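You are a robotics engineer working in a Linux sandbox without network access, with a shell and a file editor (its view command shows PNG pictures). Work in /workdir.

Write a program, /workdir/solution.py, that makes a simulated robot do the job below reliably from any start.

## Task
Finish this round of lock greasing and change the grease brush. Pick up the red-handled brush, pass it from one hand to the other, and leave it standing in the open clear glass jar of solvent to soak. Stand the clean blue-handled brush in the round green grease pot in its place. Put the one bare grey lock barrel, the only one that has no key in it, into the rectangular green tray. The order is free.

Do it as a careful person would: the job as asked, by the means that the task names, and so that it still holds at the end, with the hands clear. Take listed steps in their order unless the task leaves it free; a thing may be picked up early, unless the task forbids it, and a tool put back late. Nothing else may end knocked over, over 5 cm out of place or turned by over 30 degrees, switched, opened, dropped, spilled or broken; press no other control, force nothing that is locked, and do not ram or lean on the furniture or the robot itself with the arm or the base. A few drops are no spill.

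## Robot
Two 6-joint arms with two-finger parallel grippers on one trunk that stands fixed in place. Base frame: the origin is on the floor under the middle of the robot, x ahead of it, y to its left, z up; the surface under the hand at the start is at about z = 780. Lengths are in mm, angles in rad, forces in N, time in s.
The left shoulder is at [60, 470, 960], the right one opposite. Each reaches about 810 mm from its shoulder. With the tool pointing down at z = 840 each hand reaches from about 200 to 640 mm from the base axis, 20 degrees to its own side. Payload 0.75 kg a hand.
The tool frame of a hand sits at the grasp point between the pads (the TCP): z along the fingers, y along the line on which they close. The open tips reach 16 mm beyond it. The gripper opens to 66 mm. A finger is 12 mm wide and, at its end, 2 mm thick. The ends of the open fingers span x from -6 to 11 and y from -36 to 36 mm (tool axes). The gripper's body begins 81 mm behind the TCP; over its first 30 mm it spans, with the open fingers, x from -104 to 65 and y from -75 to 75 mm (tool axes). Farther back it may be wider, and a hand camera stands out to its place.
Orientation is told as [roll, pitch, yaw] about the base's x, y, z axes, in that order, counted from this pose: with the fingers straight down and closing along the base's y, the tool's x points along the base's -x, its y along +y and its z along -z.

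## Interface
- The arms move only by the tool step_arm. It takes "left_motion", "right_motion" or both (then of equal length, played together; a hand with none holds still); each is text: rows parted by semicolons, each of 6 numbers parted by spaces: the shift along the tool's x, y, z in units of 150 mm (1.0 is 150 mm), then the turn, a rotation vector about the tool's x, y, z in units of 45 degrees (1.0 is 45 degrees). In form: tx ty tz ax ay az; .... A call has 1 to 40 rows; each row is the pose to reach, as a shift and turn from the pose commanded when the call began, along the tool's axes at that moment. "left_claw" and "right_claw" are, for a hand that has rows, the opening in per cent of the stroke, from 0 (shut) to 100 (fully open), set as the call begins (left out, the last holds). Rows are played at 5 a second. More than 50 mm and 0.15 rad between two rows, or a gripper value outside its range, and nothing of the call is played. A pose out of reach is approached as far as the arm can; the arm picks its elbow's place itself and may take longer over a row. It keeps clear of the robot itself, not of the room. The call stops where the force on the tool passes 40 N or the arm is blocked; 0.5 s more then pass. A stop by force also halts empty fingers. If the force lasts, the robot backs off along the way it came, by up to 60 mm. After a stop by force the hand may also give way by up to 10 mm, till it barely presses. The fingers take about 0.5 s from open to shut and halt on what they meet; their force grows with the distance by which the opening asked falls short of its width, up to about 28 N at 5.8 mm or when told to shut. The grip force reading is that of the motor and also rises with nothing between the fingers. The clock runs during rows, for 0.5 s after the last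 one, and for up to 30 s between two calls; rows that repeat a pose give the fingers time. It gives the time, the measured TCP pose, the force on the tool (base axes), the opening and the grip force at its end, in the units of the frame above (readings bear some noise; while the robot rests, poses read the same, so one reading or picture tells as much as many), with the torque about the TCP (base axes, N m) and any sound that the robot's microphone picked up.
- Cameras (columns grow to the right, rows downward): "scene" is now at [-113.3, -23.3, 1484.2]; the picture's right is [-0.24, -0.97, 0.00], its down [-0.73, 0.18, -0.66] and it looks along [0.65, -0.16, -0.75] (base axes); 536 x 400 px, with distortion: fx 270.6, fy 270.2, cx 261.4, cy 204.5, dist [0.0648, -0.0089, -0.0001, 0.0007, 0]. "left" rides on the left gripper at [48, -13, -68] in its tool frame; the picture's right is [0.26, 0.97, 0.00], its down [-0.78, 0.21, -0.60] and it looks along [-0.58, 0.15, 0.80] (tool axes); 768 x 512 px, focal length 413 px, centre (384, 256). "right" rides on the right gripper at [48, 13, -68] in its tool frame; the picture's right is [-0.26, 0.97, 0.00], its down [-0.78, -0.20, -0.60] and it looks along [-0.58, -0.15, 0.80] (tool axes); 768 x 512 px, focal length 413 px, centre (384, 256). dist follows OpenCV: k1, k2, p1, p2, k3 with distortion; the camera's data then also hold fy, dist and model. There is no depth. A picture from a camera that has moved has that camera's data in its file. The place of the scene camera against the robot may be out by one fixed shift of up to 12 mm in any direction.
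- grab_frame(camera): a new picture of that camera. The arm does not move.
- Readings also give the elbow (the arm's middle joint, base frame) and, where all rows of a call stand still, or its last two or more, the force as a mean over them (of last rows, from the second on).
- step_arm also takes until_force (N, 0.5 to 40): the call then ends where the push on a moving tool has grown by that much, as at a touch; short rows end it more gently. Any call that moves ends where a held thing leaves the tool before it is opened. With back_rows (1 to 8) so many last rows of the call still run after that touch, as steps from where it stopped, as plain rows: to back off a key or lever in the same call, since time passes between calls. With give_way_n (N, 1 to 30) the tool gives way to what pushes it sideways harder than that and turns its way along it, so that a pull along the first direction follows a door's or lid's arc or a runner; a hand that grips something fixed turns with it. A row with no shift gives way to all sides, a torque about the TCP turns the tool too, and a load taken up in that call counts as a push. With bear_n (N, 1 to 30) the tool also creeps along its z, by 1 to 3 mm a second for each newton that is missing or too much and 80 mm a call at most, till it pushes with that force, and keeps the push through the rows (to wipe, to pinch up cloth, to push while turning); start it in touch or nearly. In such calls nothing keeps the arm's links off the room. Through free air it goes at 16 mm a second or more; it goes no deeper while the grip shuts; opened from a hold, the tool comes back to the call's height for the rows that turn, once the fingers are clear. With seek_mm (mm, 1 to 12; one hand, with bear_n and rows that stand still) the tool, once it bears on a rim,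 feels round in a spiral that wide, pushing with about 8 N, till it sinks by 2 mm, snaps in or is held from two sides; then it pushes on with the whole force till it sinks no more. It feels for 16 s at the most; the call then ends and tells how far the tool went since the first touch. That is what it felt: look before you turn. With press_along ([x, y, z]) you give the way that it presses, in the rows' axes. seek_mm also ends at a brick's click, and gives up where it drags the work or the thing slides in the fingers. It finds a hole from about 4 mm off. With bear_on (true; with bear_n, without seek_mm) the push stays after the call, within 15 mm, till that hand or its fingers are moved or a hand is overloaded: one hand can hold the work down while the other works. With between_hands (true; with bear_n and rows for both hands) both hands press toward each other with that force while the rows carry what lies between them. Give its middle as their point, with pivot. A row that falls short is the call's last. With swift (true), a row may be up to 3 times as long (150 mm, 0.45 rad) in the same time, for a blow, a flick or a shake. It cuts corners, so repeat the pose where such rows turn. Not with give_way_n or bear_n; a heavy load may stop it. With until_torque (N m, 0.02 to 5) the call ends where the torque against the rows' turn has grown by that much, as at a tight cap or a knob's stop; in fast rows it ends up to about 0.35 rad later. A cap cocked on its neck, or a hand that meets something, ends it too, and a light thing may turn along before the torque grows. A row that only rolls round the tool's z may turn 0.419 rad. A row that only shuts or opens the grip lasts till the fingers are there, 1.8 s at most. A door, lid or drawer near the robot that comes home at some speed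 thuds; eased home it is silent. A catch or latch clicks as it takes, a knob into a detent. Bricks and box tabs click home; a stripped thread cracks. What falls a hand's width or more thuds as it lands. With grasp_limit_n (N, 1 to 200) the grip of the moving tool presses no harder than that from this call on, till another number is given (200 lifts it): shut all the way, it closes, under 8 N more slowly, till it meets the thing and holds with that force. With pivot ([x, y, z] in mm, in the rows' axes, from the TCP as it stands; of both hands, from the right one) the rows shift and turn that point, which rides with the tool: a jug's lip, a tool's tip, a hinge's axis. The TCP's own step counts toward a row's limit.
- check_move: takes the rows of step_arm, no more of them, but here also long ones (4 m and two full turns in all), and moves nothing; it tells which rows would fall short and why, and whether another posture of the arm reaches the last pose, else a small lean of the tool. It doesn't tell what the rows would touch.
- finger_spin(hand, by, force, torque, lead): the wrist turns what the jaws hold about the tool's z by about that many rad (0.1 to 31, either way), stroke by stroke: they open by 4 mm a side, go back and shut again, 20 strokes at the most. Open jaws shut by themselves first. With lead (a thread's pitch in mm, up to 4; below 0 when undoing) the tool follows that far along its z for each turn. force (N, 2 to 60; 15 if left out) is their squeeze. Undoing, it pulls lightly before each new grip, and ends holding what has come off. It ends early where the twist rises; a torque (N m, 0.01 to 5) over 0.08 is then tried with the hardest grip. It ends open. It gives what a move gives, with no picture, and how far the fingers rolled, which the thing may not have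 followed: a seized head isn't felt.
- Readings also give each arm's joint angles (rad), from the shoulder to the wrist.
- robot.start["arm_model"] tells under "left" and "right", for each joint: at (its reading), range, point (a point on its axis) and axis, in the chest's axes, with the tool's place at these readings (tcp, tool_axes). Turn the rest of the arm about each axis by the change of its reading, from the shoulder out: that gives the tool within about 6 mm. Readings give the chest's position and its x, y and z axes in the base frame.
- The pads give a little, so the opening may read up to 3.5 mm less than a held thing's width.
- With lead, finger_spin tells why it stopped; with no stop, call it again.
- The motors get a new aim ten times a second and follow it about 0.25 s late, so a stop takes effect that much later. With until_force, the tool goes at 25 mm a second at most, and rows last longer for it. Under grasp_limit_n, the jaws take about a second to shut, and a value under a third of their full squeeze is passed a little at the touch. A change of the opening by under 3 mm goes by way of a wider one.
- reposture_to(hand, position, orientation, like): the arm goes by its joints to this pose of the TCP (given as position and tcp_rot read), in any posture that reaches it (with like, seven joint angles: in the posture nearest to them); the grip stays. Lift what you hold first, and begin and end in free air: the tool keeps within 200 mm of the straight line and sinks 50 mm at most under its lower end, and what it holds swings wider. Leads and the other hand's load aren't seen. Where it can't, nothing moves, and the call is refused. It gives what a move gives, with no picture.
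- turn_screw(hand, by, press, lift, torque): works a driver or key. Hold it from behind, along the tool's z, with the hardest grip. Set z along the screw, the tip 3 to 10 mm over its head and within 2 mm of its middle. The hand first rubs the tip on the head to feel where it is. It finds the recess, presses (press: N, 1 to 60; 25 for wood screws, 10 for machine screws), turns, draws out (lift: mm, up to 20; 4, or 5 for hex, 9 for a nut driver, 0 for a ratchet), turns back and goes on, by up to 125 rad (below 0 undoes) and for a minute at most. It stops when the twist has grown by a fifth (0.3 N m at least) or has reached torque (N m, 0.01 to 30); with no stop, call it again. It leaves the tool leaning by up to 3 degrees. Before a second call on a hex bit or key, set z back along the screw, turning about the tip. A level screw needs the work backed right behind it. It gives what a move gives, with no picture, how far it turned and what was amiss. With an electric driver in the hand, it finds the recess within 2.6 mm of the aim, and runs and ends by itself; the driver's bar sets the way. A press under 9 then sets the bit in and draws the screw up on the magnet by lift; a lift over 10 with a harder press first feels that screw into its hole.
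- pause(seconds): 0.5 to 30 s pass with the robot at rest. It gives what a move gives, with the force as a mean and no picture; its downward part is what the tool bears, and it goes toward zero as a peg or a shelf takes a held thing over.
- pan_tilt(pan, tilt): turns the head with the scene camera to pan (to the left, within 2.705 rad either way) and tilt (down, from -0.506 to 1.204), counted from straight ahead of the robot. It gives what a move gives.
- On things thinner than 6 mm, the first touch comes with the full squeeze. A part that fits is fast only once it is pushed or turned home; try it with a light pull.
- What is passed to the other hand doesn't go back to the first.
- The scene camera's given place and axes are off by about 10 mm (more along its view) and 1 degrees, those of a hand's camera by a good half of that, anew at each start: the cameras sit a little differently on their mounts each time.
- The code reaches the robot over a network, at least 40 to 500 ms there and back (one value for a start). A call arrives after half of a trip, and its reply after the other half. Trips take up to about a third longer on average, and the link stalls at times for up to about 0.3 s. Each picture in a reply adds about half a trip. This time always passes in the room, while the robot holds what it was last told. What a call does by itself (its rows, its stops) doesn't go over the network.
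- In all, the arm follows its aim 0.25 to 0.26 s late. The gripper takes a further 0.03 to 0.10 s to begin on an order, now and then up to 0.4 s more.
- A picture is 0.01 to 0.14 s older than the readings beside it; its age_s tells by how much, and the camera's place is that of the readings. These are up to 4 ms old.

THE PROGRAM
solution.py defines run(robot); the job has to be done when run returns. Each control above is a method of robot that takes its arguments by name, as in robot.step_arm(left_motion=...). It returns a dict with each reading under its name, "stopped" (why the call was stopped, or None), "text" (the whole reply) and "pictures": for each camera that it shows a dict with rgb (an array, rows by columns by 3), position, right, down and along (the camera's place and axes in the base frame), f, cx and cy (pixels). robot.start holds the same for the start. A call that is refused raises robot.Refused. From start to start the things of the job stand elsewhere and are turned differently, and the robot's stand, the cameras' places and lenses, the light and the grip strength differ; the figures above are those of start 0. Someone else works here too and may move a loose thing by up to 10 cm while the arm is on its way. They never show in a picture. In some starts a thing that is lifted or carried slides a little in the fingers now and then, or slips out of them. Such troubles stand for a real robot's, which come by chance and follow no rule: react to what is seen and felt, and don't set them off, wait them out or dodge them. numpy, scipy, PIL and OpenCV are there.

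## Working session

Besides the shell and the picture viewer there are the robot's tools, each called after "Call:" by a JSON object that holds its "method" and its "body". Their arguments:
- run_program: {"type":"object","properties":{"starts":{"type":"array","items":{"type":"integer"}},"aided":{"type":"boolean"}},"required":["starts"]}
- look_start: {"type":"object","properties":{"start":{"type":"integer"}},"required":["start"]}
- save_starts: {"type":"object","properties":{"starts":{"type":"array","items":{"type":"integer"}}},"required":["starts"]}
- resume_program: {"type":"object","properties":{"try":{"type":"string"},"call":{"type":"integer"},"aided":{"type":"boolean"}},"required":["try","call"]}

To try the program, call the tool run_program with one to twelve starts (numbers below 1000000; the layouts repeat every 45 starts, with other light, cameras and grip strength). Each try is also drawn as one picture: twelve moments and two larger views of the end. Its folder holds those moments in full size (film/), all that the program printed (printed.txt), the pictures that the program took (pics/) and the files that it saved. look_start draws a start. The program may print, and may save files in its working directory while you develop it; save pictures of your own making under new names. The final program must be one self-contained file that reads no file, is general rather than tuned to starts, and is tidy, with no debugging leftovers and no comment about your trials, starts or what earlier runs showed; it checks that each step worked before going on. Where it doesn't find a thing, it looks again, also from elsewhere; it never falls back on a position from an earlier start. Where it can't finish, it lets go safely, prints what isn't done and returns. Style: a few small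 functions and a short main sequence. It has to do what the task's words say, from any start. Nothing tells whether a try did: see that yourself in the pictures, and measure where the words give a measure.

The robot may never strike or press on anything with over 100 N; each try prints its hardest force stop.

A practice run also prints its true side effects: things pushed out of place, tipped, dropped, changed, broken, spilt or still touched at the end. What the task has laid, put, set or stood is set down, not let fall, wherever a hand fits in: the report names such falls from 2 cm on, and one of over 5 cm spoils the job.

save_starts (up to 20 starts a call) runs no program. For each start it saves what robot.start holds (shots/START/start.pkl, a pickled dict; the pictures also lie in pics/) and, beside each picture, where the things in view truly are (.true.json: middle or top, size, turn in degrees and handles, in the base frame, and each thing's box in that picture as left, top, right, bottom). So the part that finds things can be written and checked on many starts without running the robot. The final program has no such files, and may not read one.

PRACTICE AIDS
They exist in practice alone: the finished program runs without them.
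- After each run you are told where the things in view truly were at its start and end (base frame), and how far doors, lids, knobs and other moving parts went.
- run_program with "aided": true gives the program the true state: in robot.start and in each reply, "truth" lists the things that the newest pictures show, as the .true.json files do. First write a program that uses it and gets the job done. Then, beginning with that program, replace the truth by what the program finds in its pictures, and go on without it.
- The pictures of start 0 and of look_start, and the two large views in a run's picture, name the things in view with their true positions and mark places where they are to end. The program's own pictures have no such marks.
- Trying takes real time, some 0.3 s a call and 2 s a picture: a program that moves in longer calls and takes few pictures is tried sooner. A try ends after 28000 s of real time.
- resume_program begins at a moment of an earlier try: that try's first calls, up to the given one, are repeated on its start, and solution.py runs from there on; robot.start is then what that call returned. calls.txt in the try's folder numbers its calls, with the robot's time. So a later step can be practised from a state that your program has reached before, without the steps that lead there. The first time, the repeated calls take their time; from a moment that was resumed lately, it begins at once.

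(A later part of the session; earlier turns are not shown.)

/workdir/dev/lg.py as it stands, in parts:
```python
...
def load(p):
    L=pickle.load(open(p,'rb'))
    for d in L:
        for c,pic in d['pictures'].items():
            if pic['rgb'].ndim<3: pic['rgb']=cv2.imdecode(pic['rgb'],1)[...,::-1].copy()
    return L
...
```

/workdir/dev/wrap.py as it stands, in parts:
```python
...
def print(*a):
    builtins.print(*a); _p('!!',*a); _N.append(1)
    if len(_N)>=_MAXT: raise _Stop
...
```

Call:
{"method": "run_program", "body": {"starts": [2057,2058,2059,2060,2061,2062,2063,2064,2065,2066,2067,2068]}}

```text
start 2057: the program ran to its end; ended at 349 s after 180 calls; force stops 0; side effects: none; picture: runs/032_start2057/film.png
truly, at the start (base frame, mm): grease brush middle [355.0, -162.0, 784.0], turned 89.0 degrees; wash jar middle [500.0, 163.0, 821.0], turned -104.0 degrees; clean brush middle [410.0, -180.0, 784.0], turned -89.0 degrees; grease pot middle [559.0, -259.0, 814.0], turned 1.0 degrees; lock barrel middle [566.0, -136.0, 786.0], turned 112.0 degrees; parts tray middle [660.0, -100.0, 797.0], turned 79.0 degrees; sample key middle [610.0, 240.0, 855.0], turned 90.0 degrees; test lock middle [610.0, 246.0, 832.0], turned to 0.0 degrees (shut 0.0, open 90.0)
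truly, at the end (base frame, mm): grease brush middle [543.0, 164.0, 891.0], turned -180.0 degrees; wash jar middle [500.0, 163.0, 821.0], turned -104.0 degrees; clean brush middle [624.0, -260.0, 876.0], turned 180.0 degrees; grease pot middle [559.0, -259.0, 814.0], turned 1.0 degrees; lock barrel middle [666.0, -116.0, 790.0], turned -153.0 degrees; parts tray middle [660.0, -100.0, 797.0], turned 79.0 degrees; zero key middle [554.0, -514.0, 830.0], slid to -0.0 (shut 0.0, open 6.0); count key middle [554.0, -543.0, 830.0], slid to -0.0 (shut 0.0, open 6.0)
truly, parts that move: test lock turns from 0 (shut) to 90 (open) degrees: 0 at the start, 0 to 0 on the way, 0 at the end; spare key turns from -30 (shut) to 150 (open) degrees: -0 at the start, -0 to -0 on the way, -0 at the end; grease pump slides from 0 (shut) to 22 (open) mm: -0 at the start, -0 to -0 on the way, -0 at the end; zero key slides from 0 (shut) to 6 (open) mm: -0 at the start, -0 to -0 on the way, -0 at the end; count key slides from 0 (shut) to 6 (open) mm: -0 at the start, -0 to -0 on the way, -0 at the end

start 2058: the program ran to its end; ended at 411 s after 219 calls; force stops 0; side effects: none; picture: runs/032_start2058/film.png
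truly, at the start (base frame, mm): grease brush middle [296.0, -137.0, 784.0], turned 97.0 degrees; wash jar middle [460.0, 76.0, 821.0], turned -120.0 degrees; clean brush middle [456.0, -128.0, 784.0], turned -96.0 degrees; grease pot middle [501.0, -328.0, 814.0], turned -87.0 degrees; lock barrel middle [566.0, -136.0, 786.0], turned 112.0 degrees; parts tray middle [638.0, 65.0, 797.0], turned 29.0 degrees; sample key middle [610.0, 240.0, 855.0], turned 90.0 degrees; test lock middle [610.0, 246.0, 832.0], turned to 0.0 degrees (shut 0.0, open 90.0); lock set middle [695.0, -286.0, 789.0], turned 150.0 degrees
truly, at the end (base frame, mm): grease brush middle [504.0, 75.0, 890.0], turned 179.0 degrees; wash jar middle [460.0, 76.0, 821.0], turned -120.0 degrees; clean brush middle [563.0, -331.0, 870.0], turned 180.0 degrees; grease pot middle [500.0, -328.0, 814.0], turned -87.0 degrees; lock barrel middle [641.0, 44.0, 790.0], turned -133.0 degrees; parts tray middle [638.0, 65.0, 797.0], turned 29.0 degrees; zero key middle [554.0, -514.0, 830.0], slid to -0.0 (shut 0.0, open 6.0); count key middle [554.0, -543.0, 830.0], slid to -0.0 (shut 0.0, open 6.0); grease pump middle [657.0, 550.0, 976.0], slid to -0.0 (shut 0.0, open 22.0)
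truly, parts that move: test lock turns from 0 (shut) to 90 (open) degrees: 0 at the start, 0 to 0 on the way, 0 at the end; grease pump slides from 0 (shut) to 22 (open) mm: -0 at the start, -0 to -0 on the way, -0 at the end; spare key turns from -30 (shut) to 150 (open) degrees: -0 at the start, -0 to -0 on the way, -0 at the end; zero key slides from 0 (shut) to 6 (open) mm: -0 at the start, -0 to -0 on the way, -0 at the end; count key slides from 0 (shut) to 6 (open) mm: -0 at the start, -0 to -0 on the way, -0 at the end

start 2059: the program ran to its end; ended at 435 s after 214 calls; force stops 0; side effects: none; picture: runs/032_start2059/film.png
truly, at the start (base frame, mm): grease brush middle [340.0, -57.0, 784.0], turned -79.0 degrees; wash jar middle [463.0, 256.0, 821.0], turned -176.0 degrees; clean brush middle [422.0, -120.0, 784.0], turned -91.0 degrees; grease pot middle [510.0, -273.0, 814.0], turned 3.0 degrees; lock barrel middle [566.0, -136.0, 786.0], turned 112.0 degrees; parts tray middle [591.0, 20.0, 797.0], turned -59.0 degrees; sample key middle [610.0, 240.0, 855.0], turned 90.0 degrees; test lock middle [610.0, 246.0, 832.0], turned to 0.0 degrees (shut 0.0, open 90.0); zero key middle [554.0, -514.0, 830.0], slid to -0.0 (shut 0.0, open 6.0)
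truly, at the end (base frame, mm): grease brush middle [505.0, 244.0, 892.0], turned 174.0 degrees; wash jar middle [463.0, 256.0, 821.0], turned -176.0 degrees; clean brush middle [576.0, -276.0, 877.0], turned 179.0 degrees; grease pot middle [510.0, -273.0, 814.0], turned 3.0 degrees; lock barrel middle [594.0, 20.0, 790.0], turned -132.0 degrees; parts tray middle [592.0, 21.0, 797.0], turned -59.0 degrees; zero key middle [554.0, -514.0, 830.0], slid to -0.0 (shut 0.0, open 6.0); count key middle [554.0, -543.0, 830.0], slid to -0.0 (shut 0.0, open 6.0)
truly, parts that move: test lock turns from 0 (shut) to 90 (open) degrees: 0 at the start, 0 to 0 on the way, 0 at the end; zero key slides from 0 (shut) to 6 (open) mm: -0 at the start, -0 to -0 on the way, -0 at the end; count key slides from 0 (shut) to 6 (open) mm: -0 at the start, -0 to -0 on the way, -0 at the end; spare key turns from -30 (shut) to 150 (open) degrees: -0 at the start, -0 to -0 on the way, -0 at the end; grease pump slides from 0 (shut) to 22 (open) mm: -0 at the start, -0 to -0 on the way, -0 at the end

start 2060: the program ran to its end; ended at 407 s after 209 calls; force stops 0; side effects: none; picture: runs/032_start2060/film.png
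truly, at the start (base frame, mm): grease brush middle [422.0, -180.0, 784.0], turned -76.0 degrees; wash jar middle [383.0, 168.0, 821.0], turned -25.0 degrees; clean brush middle [333.0, -177.0, 784.0], turned 82.0 degrees; grease pot middle [575.0, -259.0, 814.0], turned -86.0 degrees; lock barrel middle [566.0, -86.0, 786.0], turned 112.0 degrees; parts tray middle [621.0, 34.0, 797.0], turned -150.0 degrees
truly, at the end (base frame, mm): grease brush middle [427.0, 170.0, 891.0], turned 179.0 degrees; wash jar middle [383.0, 168.0, 821.0], turned -25.0 degrees; clean brush middle [639.0, -260.0, 871.0], turned -174.0 degrees; grease pot middle [577.0, -259.0, 814.0], turned -89.0 degrees; lock barrel middle [622.0, 21.0, 790.0], turned -41.0 degrees; parts tray middle [621.0, 35.0, 797.0], turned -150.0 degrees; zero key middle [554.0, -464.0, 830.0], slid to -0.0 (shut 0.0, open 6.0); count key middle [554.0, -493.0, 830.0], slid to -0.0 (shut 0.0, open 6.0); sample key middle [610.0, 290.0, 855.0], turned 90.0 degrees
truly, parts that move: test lock turns from 0 (shut) to 90 (open) degrees: 0 at the start, 0 to 0 on the way, 0 at the end; spare key turns from -30 (shut) to 150 (open) degrees: -0 at the start, -0 to -0 on the way, -0 at the end; grease pump slides from 0 (shut) to 22 (open) mm: -0 at the start, -0 to -0 on the way, -0 at the end; zero key slides from 0 (shut) to 6 (open) mm: -0 at the start, -0 to -0 on the way, -0 at the end; count key slides from 0 (shut) to 6 (open) mm: -0 at the start, -0 to -0 on the way, -0 at the end

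start 2061: the program ran to its end; ended at 359 s after 176 calls; force stops 0; side effects: none; picture: runs/032_start2061/film.png
truly, at the start (base frame, mm): grease brush middle [389.0, -106.0, 784.0], turned -97.0 degrees; wash jar middle [385.0, 159.0, 821.0], turned 47.0 degrees; clean brush middle [480.0, -140.0, 784.0], turned -87.0 degrees; grease pot middle [552.0, -241.0, 814.0], turned 4.0 degrees; lock barrel middle [566.0, -136.0, 786.0], turned 112.0 degrees; parts tray middle [612.0, -26.0, 797.0], turned 100.0 degrees; sample key middle [610.0, 240.0, 855.0], turned 90.0 degrees; zero key middle [554.0, -514.0, 830.0], slid to -0.0 (shut 0.0, open 6.0); lock set middle [695.0, -286.0, 789.0], turned 150.0 degrees; test lock middle [610.0, 246.0, 832.0], turned to 0.0 degrees (shut 0.0, open 90.0); count key middle [554.0, -543.0, 830.0], slid to -0.0 (shut 0.0, open 6.0)
truly, at the end (base frame, mm): grease brush middle [428.0, 161.0, 891.0], turned -178.0 degrees; wash jar middle [385.0, 159.0, 821.0], turned 47.0 degrees; clean brush middle [616.0, -239.0, 875.0], turned -178.0 degrees; grease pot middle [551.0, -240.0, 814.0], turned 4.0 degrees; lock barrel middle [637.0, -37.0, 790.0], turned 44.0 degrees; parts tray middle [612.0, -26.0, 797.0], turned 100.0 degrees; zero key middle [554.0, -514.0, 830.0], slid to -0.0 (shut 0.0, open 6.0); count key middle [554.0, -543.0, 830.0], slid to -0.0 (shut 0.0, open 6.0); grease pump middle [657.0, 550.0, 976.0], slid to -0.0 (shut 0.0, open 22.0)
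truly, parts that move: zero key slides from 0 (shut) to 6 (open) mm: -0 at the start, -0 to -0 on the way, -0 at the end; test lock turns from 0 (shut) to 90 (open) degrees: 0 at the start, 0 to 0 on the way, 0 at the end; count key slides from 0 (shut) to 6 (open) mm: -0 at the start, -0 to -0 on the way, -0 at the end; grease pump slides from 0 (shut) to 22 (open) mm: -0 at the start, -0 to -0 on the way, -0 at the end; spare key turns from -30 (shut) to 150 (open) degrees: -0 at the start, -0 to -0 on the way, -0 at the end

start 2062: the program ran to its end; ended at 361 s after 178 calls; force stops 0; side effects: none; picture: runs/032_start2062/film.png
truly, at the start (base frame, mm): grease brush middle [342.0, -105.0, 784.0], turned -114.0 degrees; wash jar middle [403.0, 199.0, 821.0], turned 112.0 degrees; clean brush middle [439.0, -146.0, 784.0], turned 85.0 degrees; grease pot middle [560.0, -150.0, 814.0], turned 70.0 degrees; lock barrel middle [566.0, -36.0, 786.0], turned 112.0 degrees; parts tray middle [644.0, 153.0, 797.0], turned -82.0 degrees; count key middle [554.0, -443.0, 830.0], slid to -0.0 (shut 0.0, open 6.0)
truly, at the end (base frame, mm): grease brush middle [446.0, 196.0, 891.0], turned 178.0 degrees; wash jar middle [403.0, 199.0, 821.0], turned 112.0 degrees; clean brush middle [622.0, -144.0, 871.0], turned -168.0 degrees; grease pot middle [561.0, -150.0, 814.0], turned 69.0 degrees; parts tray middle [646.0, 157.0, 797.0], turned -82.0 degrees; zero key middle [554.0, -414.0, 830.0], slid to -0.0 (shut 0.0, open 6.0); count key middle [554.0, -443.0, 830.0], slid to -0.0 (shut 0.0, open 6.0); desk lamp middle [415.0, -701.0, 1008.0], turned 145.0 degrees
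truly, parts that move: count key slides from 0 (shut) to 6 (open) mm: -0 at the start, -0 to -0 on the way, -0 at the end; test lock turns from 0 (shut) to 90 (open) degrees: 0 at the start, 0 to 0 on the way, 0 at the end; spare key turns from -30 (shut) to 150 (open) degrees: -0 at the start, -0 to -0 on the way, -0 at the end; zero key slides from 0 (shut) to 6 (open) mm: -0 at the start, -0 to -0 on the way, -0 at the end

start 2063: the program ran to its end; ended at 511 s after 216 calls; force stops 1, the hardest at 40 N; side effects: none; picture: runs/032_start2063/film.png
truly, at the start (base frame, mm): grease brush middle [378.0, 52.0, 784.0], turned 81.0 degrees; wash jar middle [556.0, 334.0, 821.0], turned 113.0 degrees; clean brush middle [432.0, 119.0, 784.0], turned -86.0 degrees; grease pot middle [545.0, -58.0, 814.0], turned 59.0 degrees; lock barrel middle [566.0, 64.0, 786.0], turned 112.0 degrees; parts tray middle [658.0, 153.0, 797.0], turned -85.0 degrees; zero key middle [554.0, -314.0, 830.0], slid to -0.0 (shut 0.0, open 6.0); count key middle [554.0, -343.0, 830.0], slid to -0.0 (shut 0.0, open 6.0)
truly, at the end (base frame, mm): grease brush middle [598.0, 326.0, 889.0], turned 173.0 degrees; wash jar middle [556.0, 334.0, 821.0], turned 113.0 degrees; clean brush middle [605.0, -42.0, 871.0], turned -163.0 degrees; grease pot middle [545.0, -58.0, 814.0], turned 59.0 degrees; lock barrel middle [677.0, 190.0, 790.0], turned 116.0 degrees; parts tray middle [656.0, 150.0, 797.0], turned -85.0 degrees; desk lamp middle [415.0, -601.0, 1008.0], turned 145.0 degrees; desk lamp switch middle [335.0, -633.0, 802.0], slid to -0.0 (shut 0.0, open 2.0); count key middle [554.0, -343.0, 830.0], slid to -0.0 (shut 0.0, open 6.0); zero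 key middle [554.0, -314.0, 830.0], slid to -0.0 (shut 0.0, open 6.0); sample key middle [610.0, 440.0, 855.0], turned 90.0 degrees
truly, parts that move: zero key slides from 0 (shut) to 6 (open) mm: -0 at the start, -0 to -0 on the way, -0 at the end; count key slides from 0 (shut) to 6 (open) mm: -0 at the start, -0 to -0 on the way, -0 at the end; test lock turns from 0 (shut) to 90 (open) degrees: 0 at the start, 0 to 0 on the way, 0 at the end; desk lamp switch slides from 0 (shut) to 2 (open) mm: -0 at the start, -0 to -0 on the way, -0 at the end; spare key turns from -30 (shut) to 150 (open) degrees: -0 at the start, -0 to -0 on the way, -0 at the end

start 2064: the program ran to its end; ended at 345 s after 183 calls; force stops 0; side effects: none; picture: runs/032_start2064/film.png
truly, at the start (base frame, mm): grease brush middle [368.0, -140.0, 784.0], turned 103.0 degrees; wash jar middle [585.0, 108.0, 821.0], turned 110.0 degrees; clean brush middle [434.0, -126.0, 784.0], turned -89.0 degrees; grease pot middle [527.0, -284.0, 814.0], turned -98.0 degrees; lock barrel middle [566.0, -136.0, 786.0], turned 112.0 degrees; parts tray middle [551.0, -26.0, 797.0], turned 19.0 degrees; sample key middle [610.0, 240.0, 855.0], turned 90.0 degrees; test lock middle [610.0, 246.0, 832.0], turned to 0.0 degrees (shut 0.0, open 90.0)
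truly, at the end (base frame, mm): grease brush middle [617.0, 78.0, 890.0], turned 137.0 degrees; wash jar middle [585.0, 108.0, 821.0], turned 110.0 degrees; clean brush middle [589.0, -282.0, 870.0], turned -179.0 degrees; grease pot middle [527.0, -284.0, 814.0], turned -98.0 degrees; lock barrel middle [550.0, -23.0, 790.0], turned 132.0 degrees; parts tray middle [547.0, -29.0, 797.0], turned 19.0 degrees; zero key middle [554.0, -514.0, 830.0], slid to -0.0 (shut 0.0, open 6.0); count key middle [554.0, -543.0, 830.0], slid to -0.0 (shut 0.0, open 6.0); grease pump middle [657.0, 550.0, 976.0], slid to -0.0 (shut 0.0, open 22.0)
truly, parts that move: test lock turns from 0 (shut) to 90 (open) degrees: 0 at the start, 0 to 0 on the way, 0 at the end; grease pump slides from 0 (shut) to 22 (open) mm: -0 at the start, -0 to -0 on the way, -0 at the end; spare key turns from -30 (shut) to 150 (open) degrees: -0 at the start, -0 to -0 on the way, -0 at the end; zero key slides from 0 (shut) to 6 (open) mm: -0 at the start, -0 to -0 on the way, -0 at the end; count key slides from 0 (shut) to 6 (open) mm: -0 at the start, -0 to -0 on the way, -0 at the end

start 2065: the program ran to its end; ended at 405 s after 217 calls; force stops 0; side effects: none; picture: runs/032_start2065/film.png
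truly, at the start (base frame, mm): grease brush middle [429.0, -3.0, 784.0], turned -180.0 degrees; wash jar middle [459.0, 270.0, 821.0], turned -11.0 degrees; clean brush middle [490.0, -159.0, 784.0], turned 90.0 degrees; grease pot middle [596.0, -171.0, 814.0], turned -3.0 degrees; lock barrel middle [616.0, -85.0, 786.0], turned 112.0 degrees; parts tray middle [625.0, 104.0, 797.0], turned -55.0 degrees; sample key middle [660.0, 290.0, 855.0], turned 90.0 degrees; test lock middle [660.0, 296.0, 832.0], turned to 0.0 degrees (shut 0.0, open 90.0)
truly, at the end (base frame, mm): grease brush middle [502.0, 263.0, 892.0], turned 174.0 degrees; wash jar middle [459.0, 270.0, 821.0], turned -11.0 degrees; clean brush middle [661.0, -171.0, 879.0], turned -177.0 degrees; grease pot middle [595.0, -171.0, 814.0], turned -3.0 degrees; lock barrel middle [632.0, 114.0, 790.0], turned 105.0 degrees; parts tray middle [626.0, 102.0, 797.0], turned -56.0 degrees; zero key middle [604.0, -464.0, 830.0], slid to -0.0 (shut 0.0, open 6.0)
truly, parts that move: test lock turns from 0 (shut) to 90 (open) degrees: 0 at the start, 0 to 0 on the way, 0 at the end; spare key turns from -30 (shut) to 150 (open) degrees: -0 at the start, -0 to -0 on the way, -0 at the end; grease pump slides from 0 (shut) to 22 (open) mm: -0 at the start, -0 to -0 on the way, -0 at the end; zero key slides from 0 (shut) to 6 (open) mm: -0 at the start, -0 to -0 on the way, -0 at the end; count key slides from 0 (shut) to 6 (open) mm: -0 at the start, -0 to -0 on the way, -0 at the end

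start 2066: the program ran to its end; ended at 378 s after 174 calls; force stops 0; side effects: none; picture: runs/032_start2066/film.png
truly, at the start (base frame, mm): grease brush middle [369.0, -19.0, 784.0], turned -66.0 degrees; wash jar middle [501.0, 165.0, 821.0], turned 164.0 degrees; clean brush middle [474.0, -214.0, 784.0], turned 87.0 degrees; grease pot middle [611.0, -264.0, 814.0], turned -14.0 degrees; lock barrel middle [616.0, -136.0, 786.0], turned 112.0 degrees; parts tray middle [609.0, -15.0, 797.0], turned -35.0 degrees; sample key middle [660.0, 240.0, 855.0], turned 90.0 degrees
truly, at the end (base frame, mm): grease brush middle [543.0, 154.0, 891.0], turned 167.0 degrees; wash jar middle [501.0, 165.0, 821.0], turned 164.0 degrees; clean brush middle [676.0, -267.0, 879.0], turned 178.0 degrees; grease pot middle [611.0, -264.0, 814.0], turned -15.0 degrees; lock barrel middle [621.0, -3.0, 790.0], turned 41.0 degrees; parts tray middle [609.0, -15.0, 797.0], turned -35.0 degrees
truly, parts that move: test lock turns from 0 (shut) to 90 (open) degrees: 0 at the start, 0 to 0 on the way, 0 at the end; spare key turns from -30 (shut) to 150 (open) degrees: -0 at the start, -0 to -0 on the way, -0 at the end; grease pump slides from 0 (shut) to 22 (open) mm: -0 at the start, -0 to -0 on the way, -0 at the end; zero key slides from 0 (shut) to 6 (open) mm: -0 at the start, -0 to -0 on the way, -0 at the end; count key slides from 0 (shut) to 6 (open) mm: -0 at the start, -0 to -0 on the way, -0 at the end

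start 2067: the program ran to its end; ended at 364 s after 171 calls; force stops 0; side effects: none; picture: runs/032_start2067/film.png
truly, at the start (base frame, mm): grease brush middle [349.0, -242.0, 784.0], turned -65.0 degrees; wash jar middle [579.0, 78.0, 821.0], turned 177.0 degrees; clean brush middle [441.0, -226.0, 784.0], turned -93.0 degrees; grease pot middle [542.0, -287.0, 814.0], turned 71.0 degrees; lock barrel middle [566.0, -186.0, 786.0], turned 112.0 degrees; parts tray middle [563.0, -75.0, 797.0], turned -91.0 degrees; sample key middle [610.0, 190.0, 855.0], turned 90.0 degrees; test lock middle [610.0, 196.0, 832.0], turned to 0.0 degrees (shut 0.0, open 90.0)
truly, at the end (base frame, mm): grease brush middle [620.0, 90.0, 891.0], turned -163.0 degrees; wash jar middle [579.0, 78.0, 821.0], turned 177.0 degrees; clean brush middle [602.0, -270.0, 870.0], turned -167.0 degrees; grease pot middle [542.0, -287.0, 814.0], turned 71.0 degrees; lock barrel middle [580.0, -78.0, 790.0], turned 129.0 degrees; parts tray middle [561.0, -77.0, 797.0], turned -91.0 degrees; zero key middle [554.0, -564.0, 830.0], slid to -0.0 (shut 0.0, open 6.0); grease pump middle [657.0, 500.0, 976.0], slid to -0.0 (shut 0.0, open 22.0); count key middle [554.0, -593.0, 830.0], slid to -0.0 (shut 0.0, open 6.0)
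truly, parts that move: test lock turns from 0 (shut) to 90 (open) degrees: 0 at the start, 0 to 0 on the way, 0 at the end; grease pump slides from 0 (shut) to 22 (open) mm: -0 at the start, -0 to -0 on the way, -0 at the end; spare key turns from -30 (shut) to 150 (open) degrees: -0 at the start, -0 to -0 on the way, -0 at the end; zero key slides from 0 (shut) to 6 (open) mm: -0 at the start, -0 to -0 on the way, -0 at the end; count key slides from 0 (shut) to 6 (open) mm: -0 at the start, -0 to -0 on the way, -0 at the end

start 2068: the program ran to its end; ended at 335 s after 171 calls; force stops 0; side effects: none; picture: runs/032_start2068/film.png
truly, at the start (base frame, mm): grease brush middle [380.0, -75.0, 784.0], turned -101.0 degrees; wash jar middle [504.0, 189.0, 821.0], turned -43.0 degrees; clean brush middle [429.0, -238.0, 784.0], turned -174.0 degrees; grease pot middle [619.0, -241.0, 814.0], turned 0.0 degrees; lock barrel middle [616.0, -136.0, 786.0], turned 112.0 degrees; parts tray middle [600.0, -14.0, 797.0], turned -159.0 degrees
truly, at the end (base frame, mm): grease brush middle [545.0, 175.0, 891.0], turned 164.0 degrees; wash jar middle [504.0, 189.0, 821.0], turned -43.0 degrees; clean brush middle [689.0, -262.0, 882.0], turned 173.0 degrees; grease pot middle [626.0, -241.0, 814.0], turned -6.0 degrees; lock barrel middle [587.0, -25.0, 790.0], turned 133.0 degrees; parts tray middle [602.0, -21.0, 797.0], turned -156.0 degrees
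truly, parts that move: test lock turns from 0 (shut) to 90 (open) degrees: 0 at the start, 0 to 0 on the way, 0 at the end; spare key turns from -30 (shut) to 150 (open) degrees: -0 at the start, -0 to -0 on the way, -0 at the end; grease pump slides from 0 (shut) to 22 (open) mm: -0 at the start, -0 to -0 on the way, -0 at the end; zero key slides from 0 (shut) to 6 (open) mm: -0 at the start, -0 to -0 on the way, -0 at the end; count key slides from 0 (shut) to 6 (open) mm: -0 at the start, -0 to -0 on the way, -0 at the end
```

```bash
cd /workdir; for d in runs/032*; do [ -s $d/printed.txt ] && { echo $d; cat $d/printed.txt; }; done; cat > dev/w16.py <<'E'
import pickle,glob,numpy as np
rows=[]
for f in sorted(glob.glob('/workdir/runs/0[12]*/clutter.pkl')):
    n=f.split('/')[-2]
    if not '017'<=n<'024': continue
    T={}
    for d in pickle.load(open(f.replace('clutter','log'),'rb')):
        for t in d.get('truth') or []: T[t['name']]=t
    b,p=T['clean brush'],T['grease pot']
    if b['centre'][2]>800: rows.append((b['centre'][2],b['tilt'],b['foot_top_z'],p['yaw'],n))
rows.sort(key=lambda r:r[0])
for r in rows[:2]+rows[-8:]: print(*r)
E
python3 dev/w16.py; python3 - <<'E'
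import cv2,numpy as np,glob
def p(s,k):
    f=sorted(x for x in glob.glob(f'/workdir/runs/032_start{s}/pics/*.png') if 'scene' not in x)[k]
    im=cv2.resize(cv2.imread(f),(480,320),interpolation=cv2.INTER_AREA); cv2.putText(im,f'{s} {f.split("/")[-1]}',(4,16),0,0.55,(0,0,255),2); return im
cv2.imwrite('/workdir/pics/m4.png',np.hstack([p(2062,-3),p(2062,-7),p(2068,-1)]))
E
```

```text
870.0 48 [781.0, 960.0] 165.0 017_start13
870.0 57 [781.0, 960.0] -88.0 018_start10
877.0 56 [781.0, 974.0] 15.0 022_start11
878.0 62 [781.0, 976.0] 2.0 020_start32
878.0 46 [782.0, 975.0] -14.0 020_start41
878.0 46 [782.0, 975.0] -21.0 020_start44
878.0 50 [781.0, 975.0] -3.0 021_start40
879.0 55 [781.0, 978.0] 11.0 017_start16
879.0 46 [782.0, 976.0] -20.0 021_start44
882.0 61 [781.0, 982.0] 4.0 021_start36
```

View /workdir/pics/m4.png

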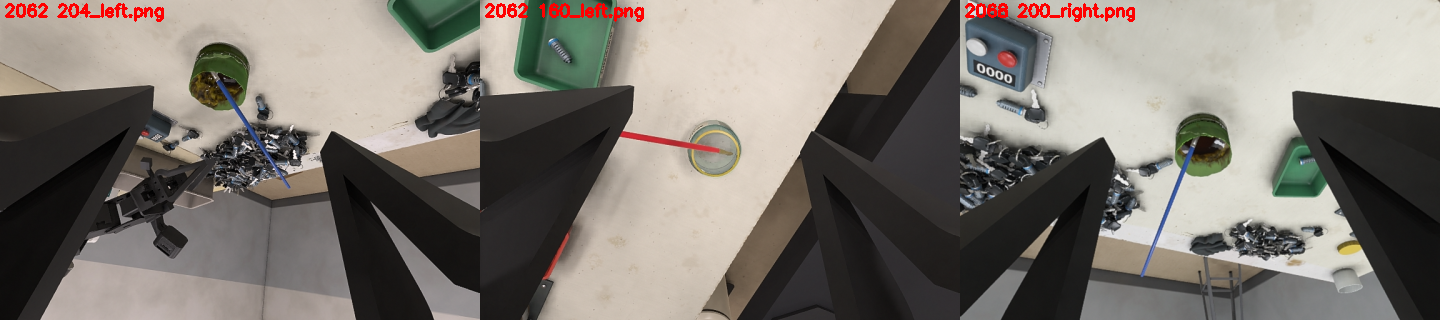

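```bash
cd /workdir; grep -n -i "stop" runs/032_start2063/calls.txt | cut -c1-200 | head -3; sed -n 44,46p runs/032_start2063/calls.txt | cut -c1-160; cmp solution.py runs/032_start2063/solution.py && echo same; python3 - <<'E'
import cv2,numpy as np,glob
def p(s,k):
    f=sorted(x for x in glob.glob(f'/workdir/runs/032_start{s}/pics/*.png') if 'scene' not in x)[k]
    im=cv2.resize(cv2.imread(f),(300,200),interpolation=cv2.INTER_AREA); cv2.putText(im,f'{s} {f.split("/")[-1]}',(4,14),0,0.45,(0,0,255),1); return im
ims=[p(s,-12) for s in range(2057,2069)]
cv2.imwrite('/workdir/pics/m5.png',np.vstack([np.hstack(ims[i:i+4]) for i in (0,4,8)]))
E
```

```text
44 115.7 s step_arm
45 117.4 s step_arm
46 119.3 s step_arm
same
```

View /workdir/pics/m5.png

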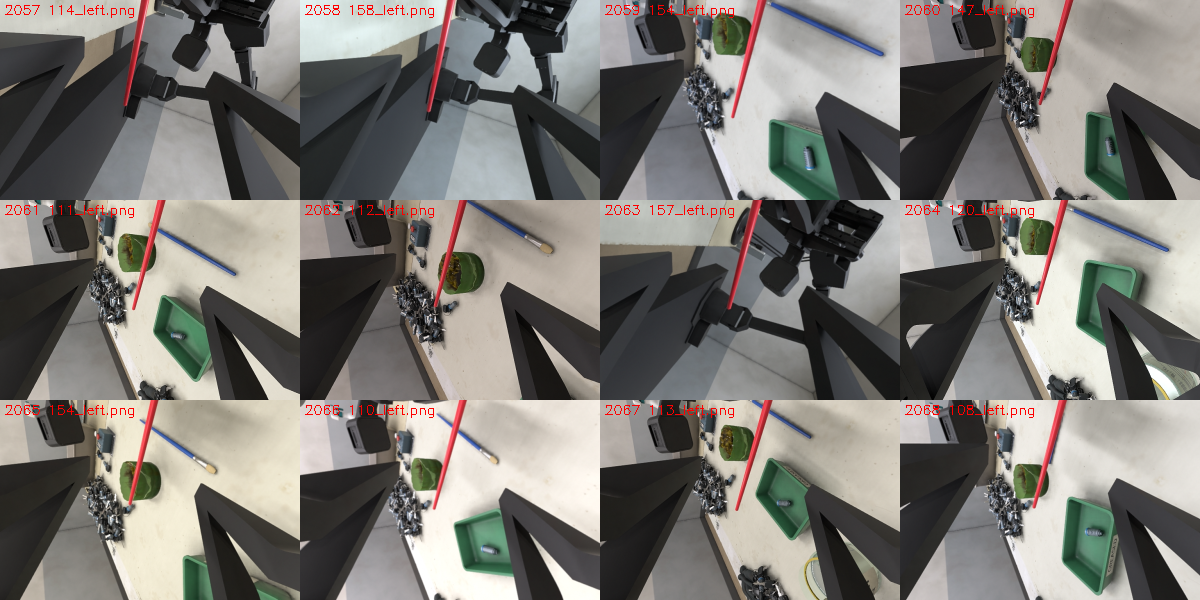

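View /workdir/runs/032_start2063/film.png

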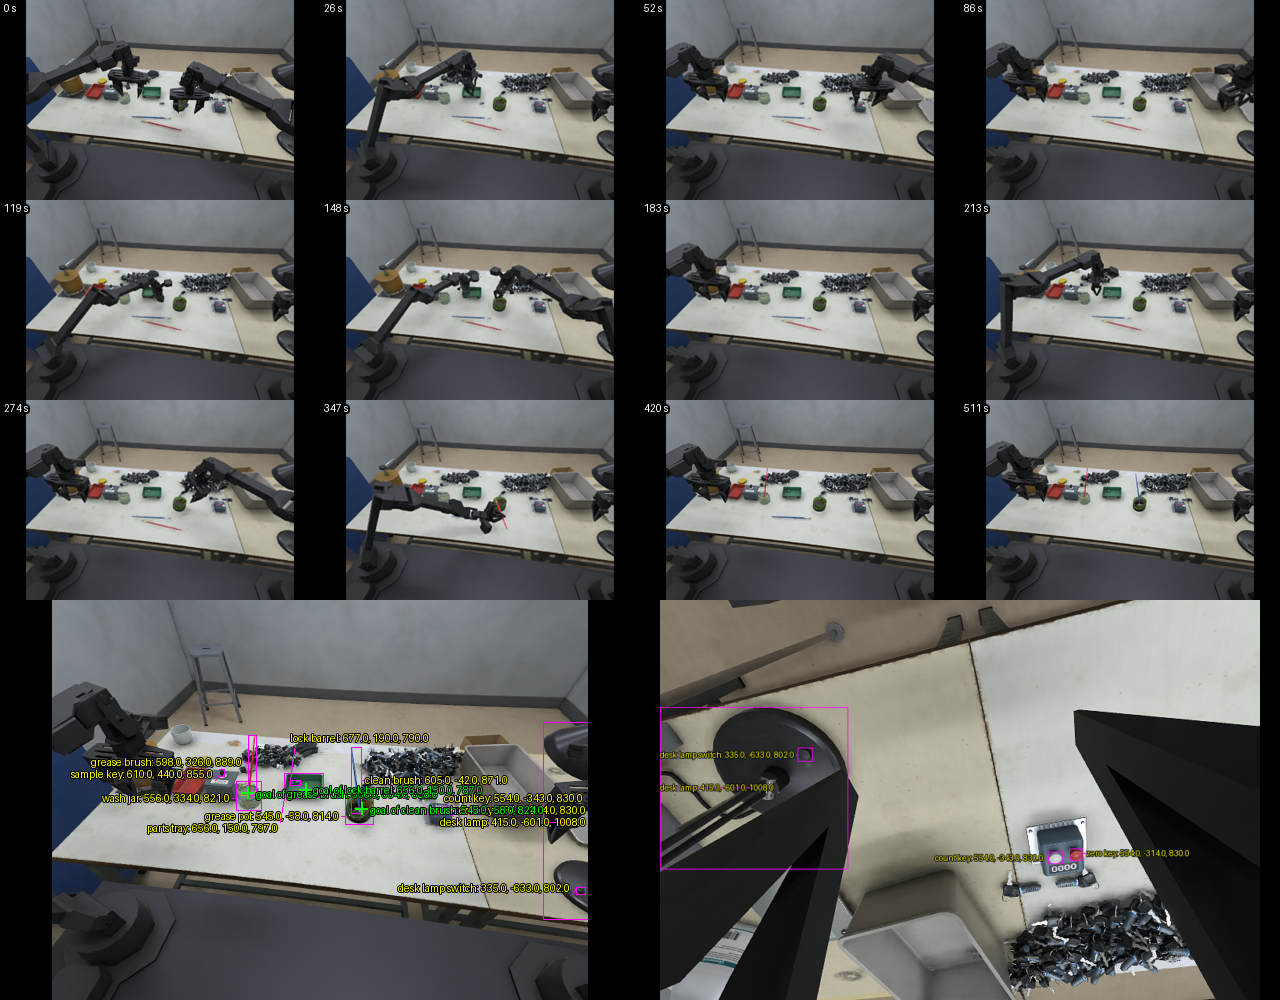

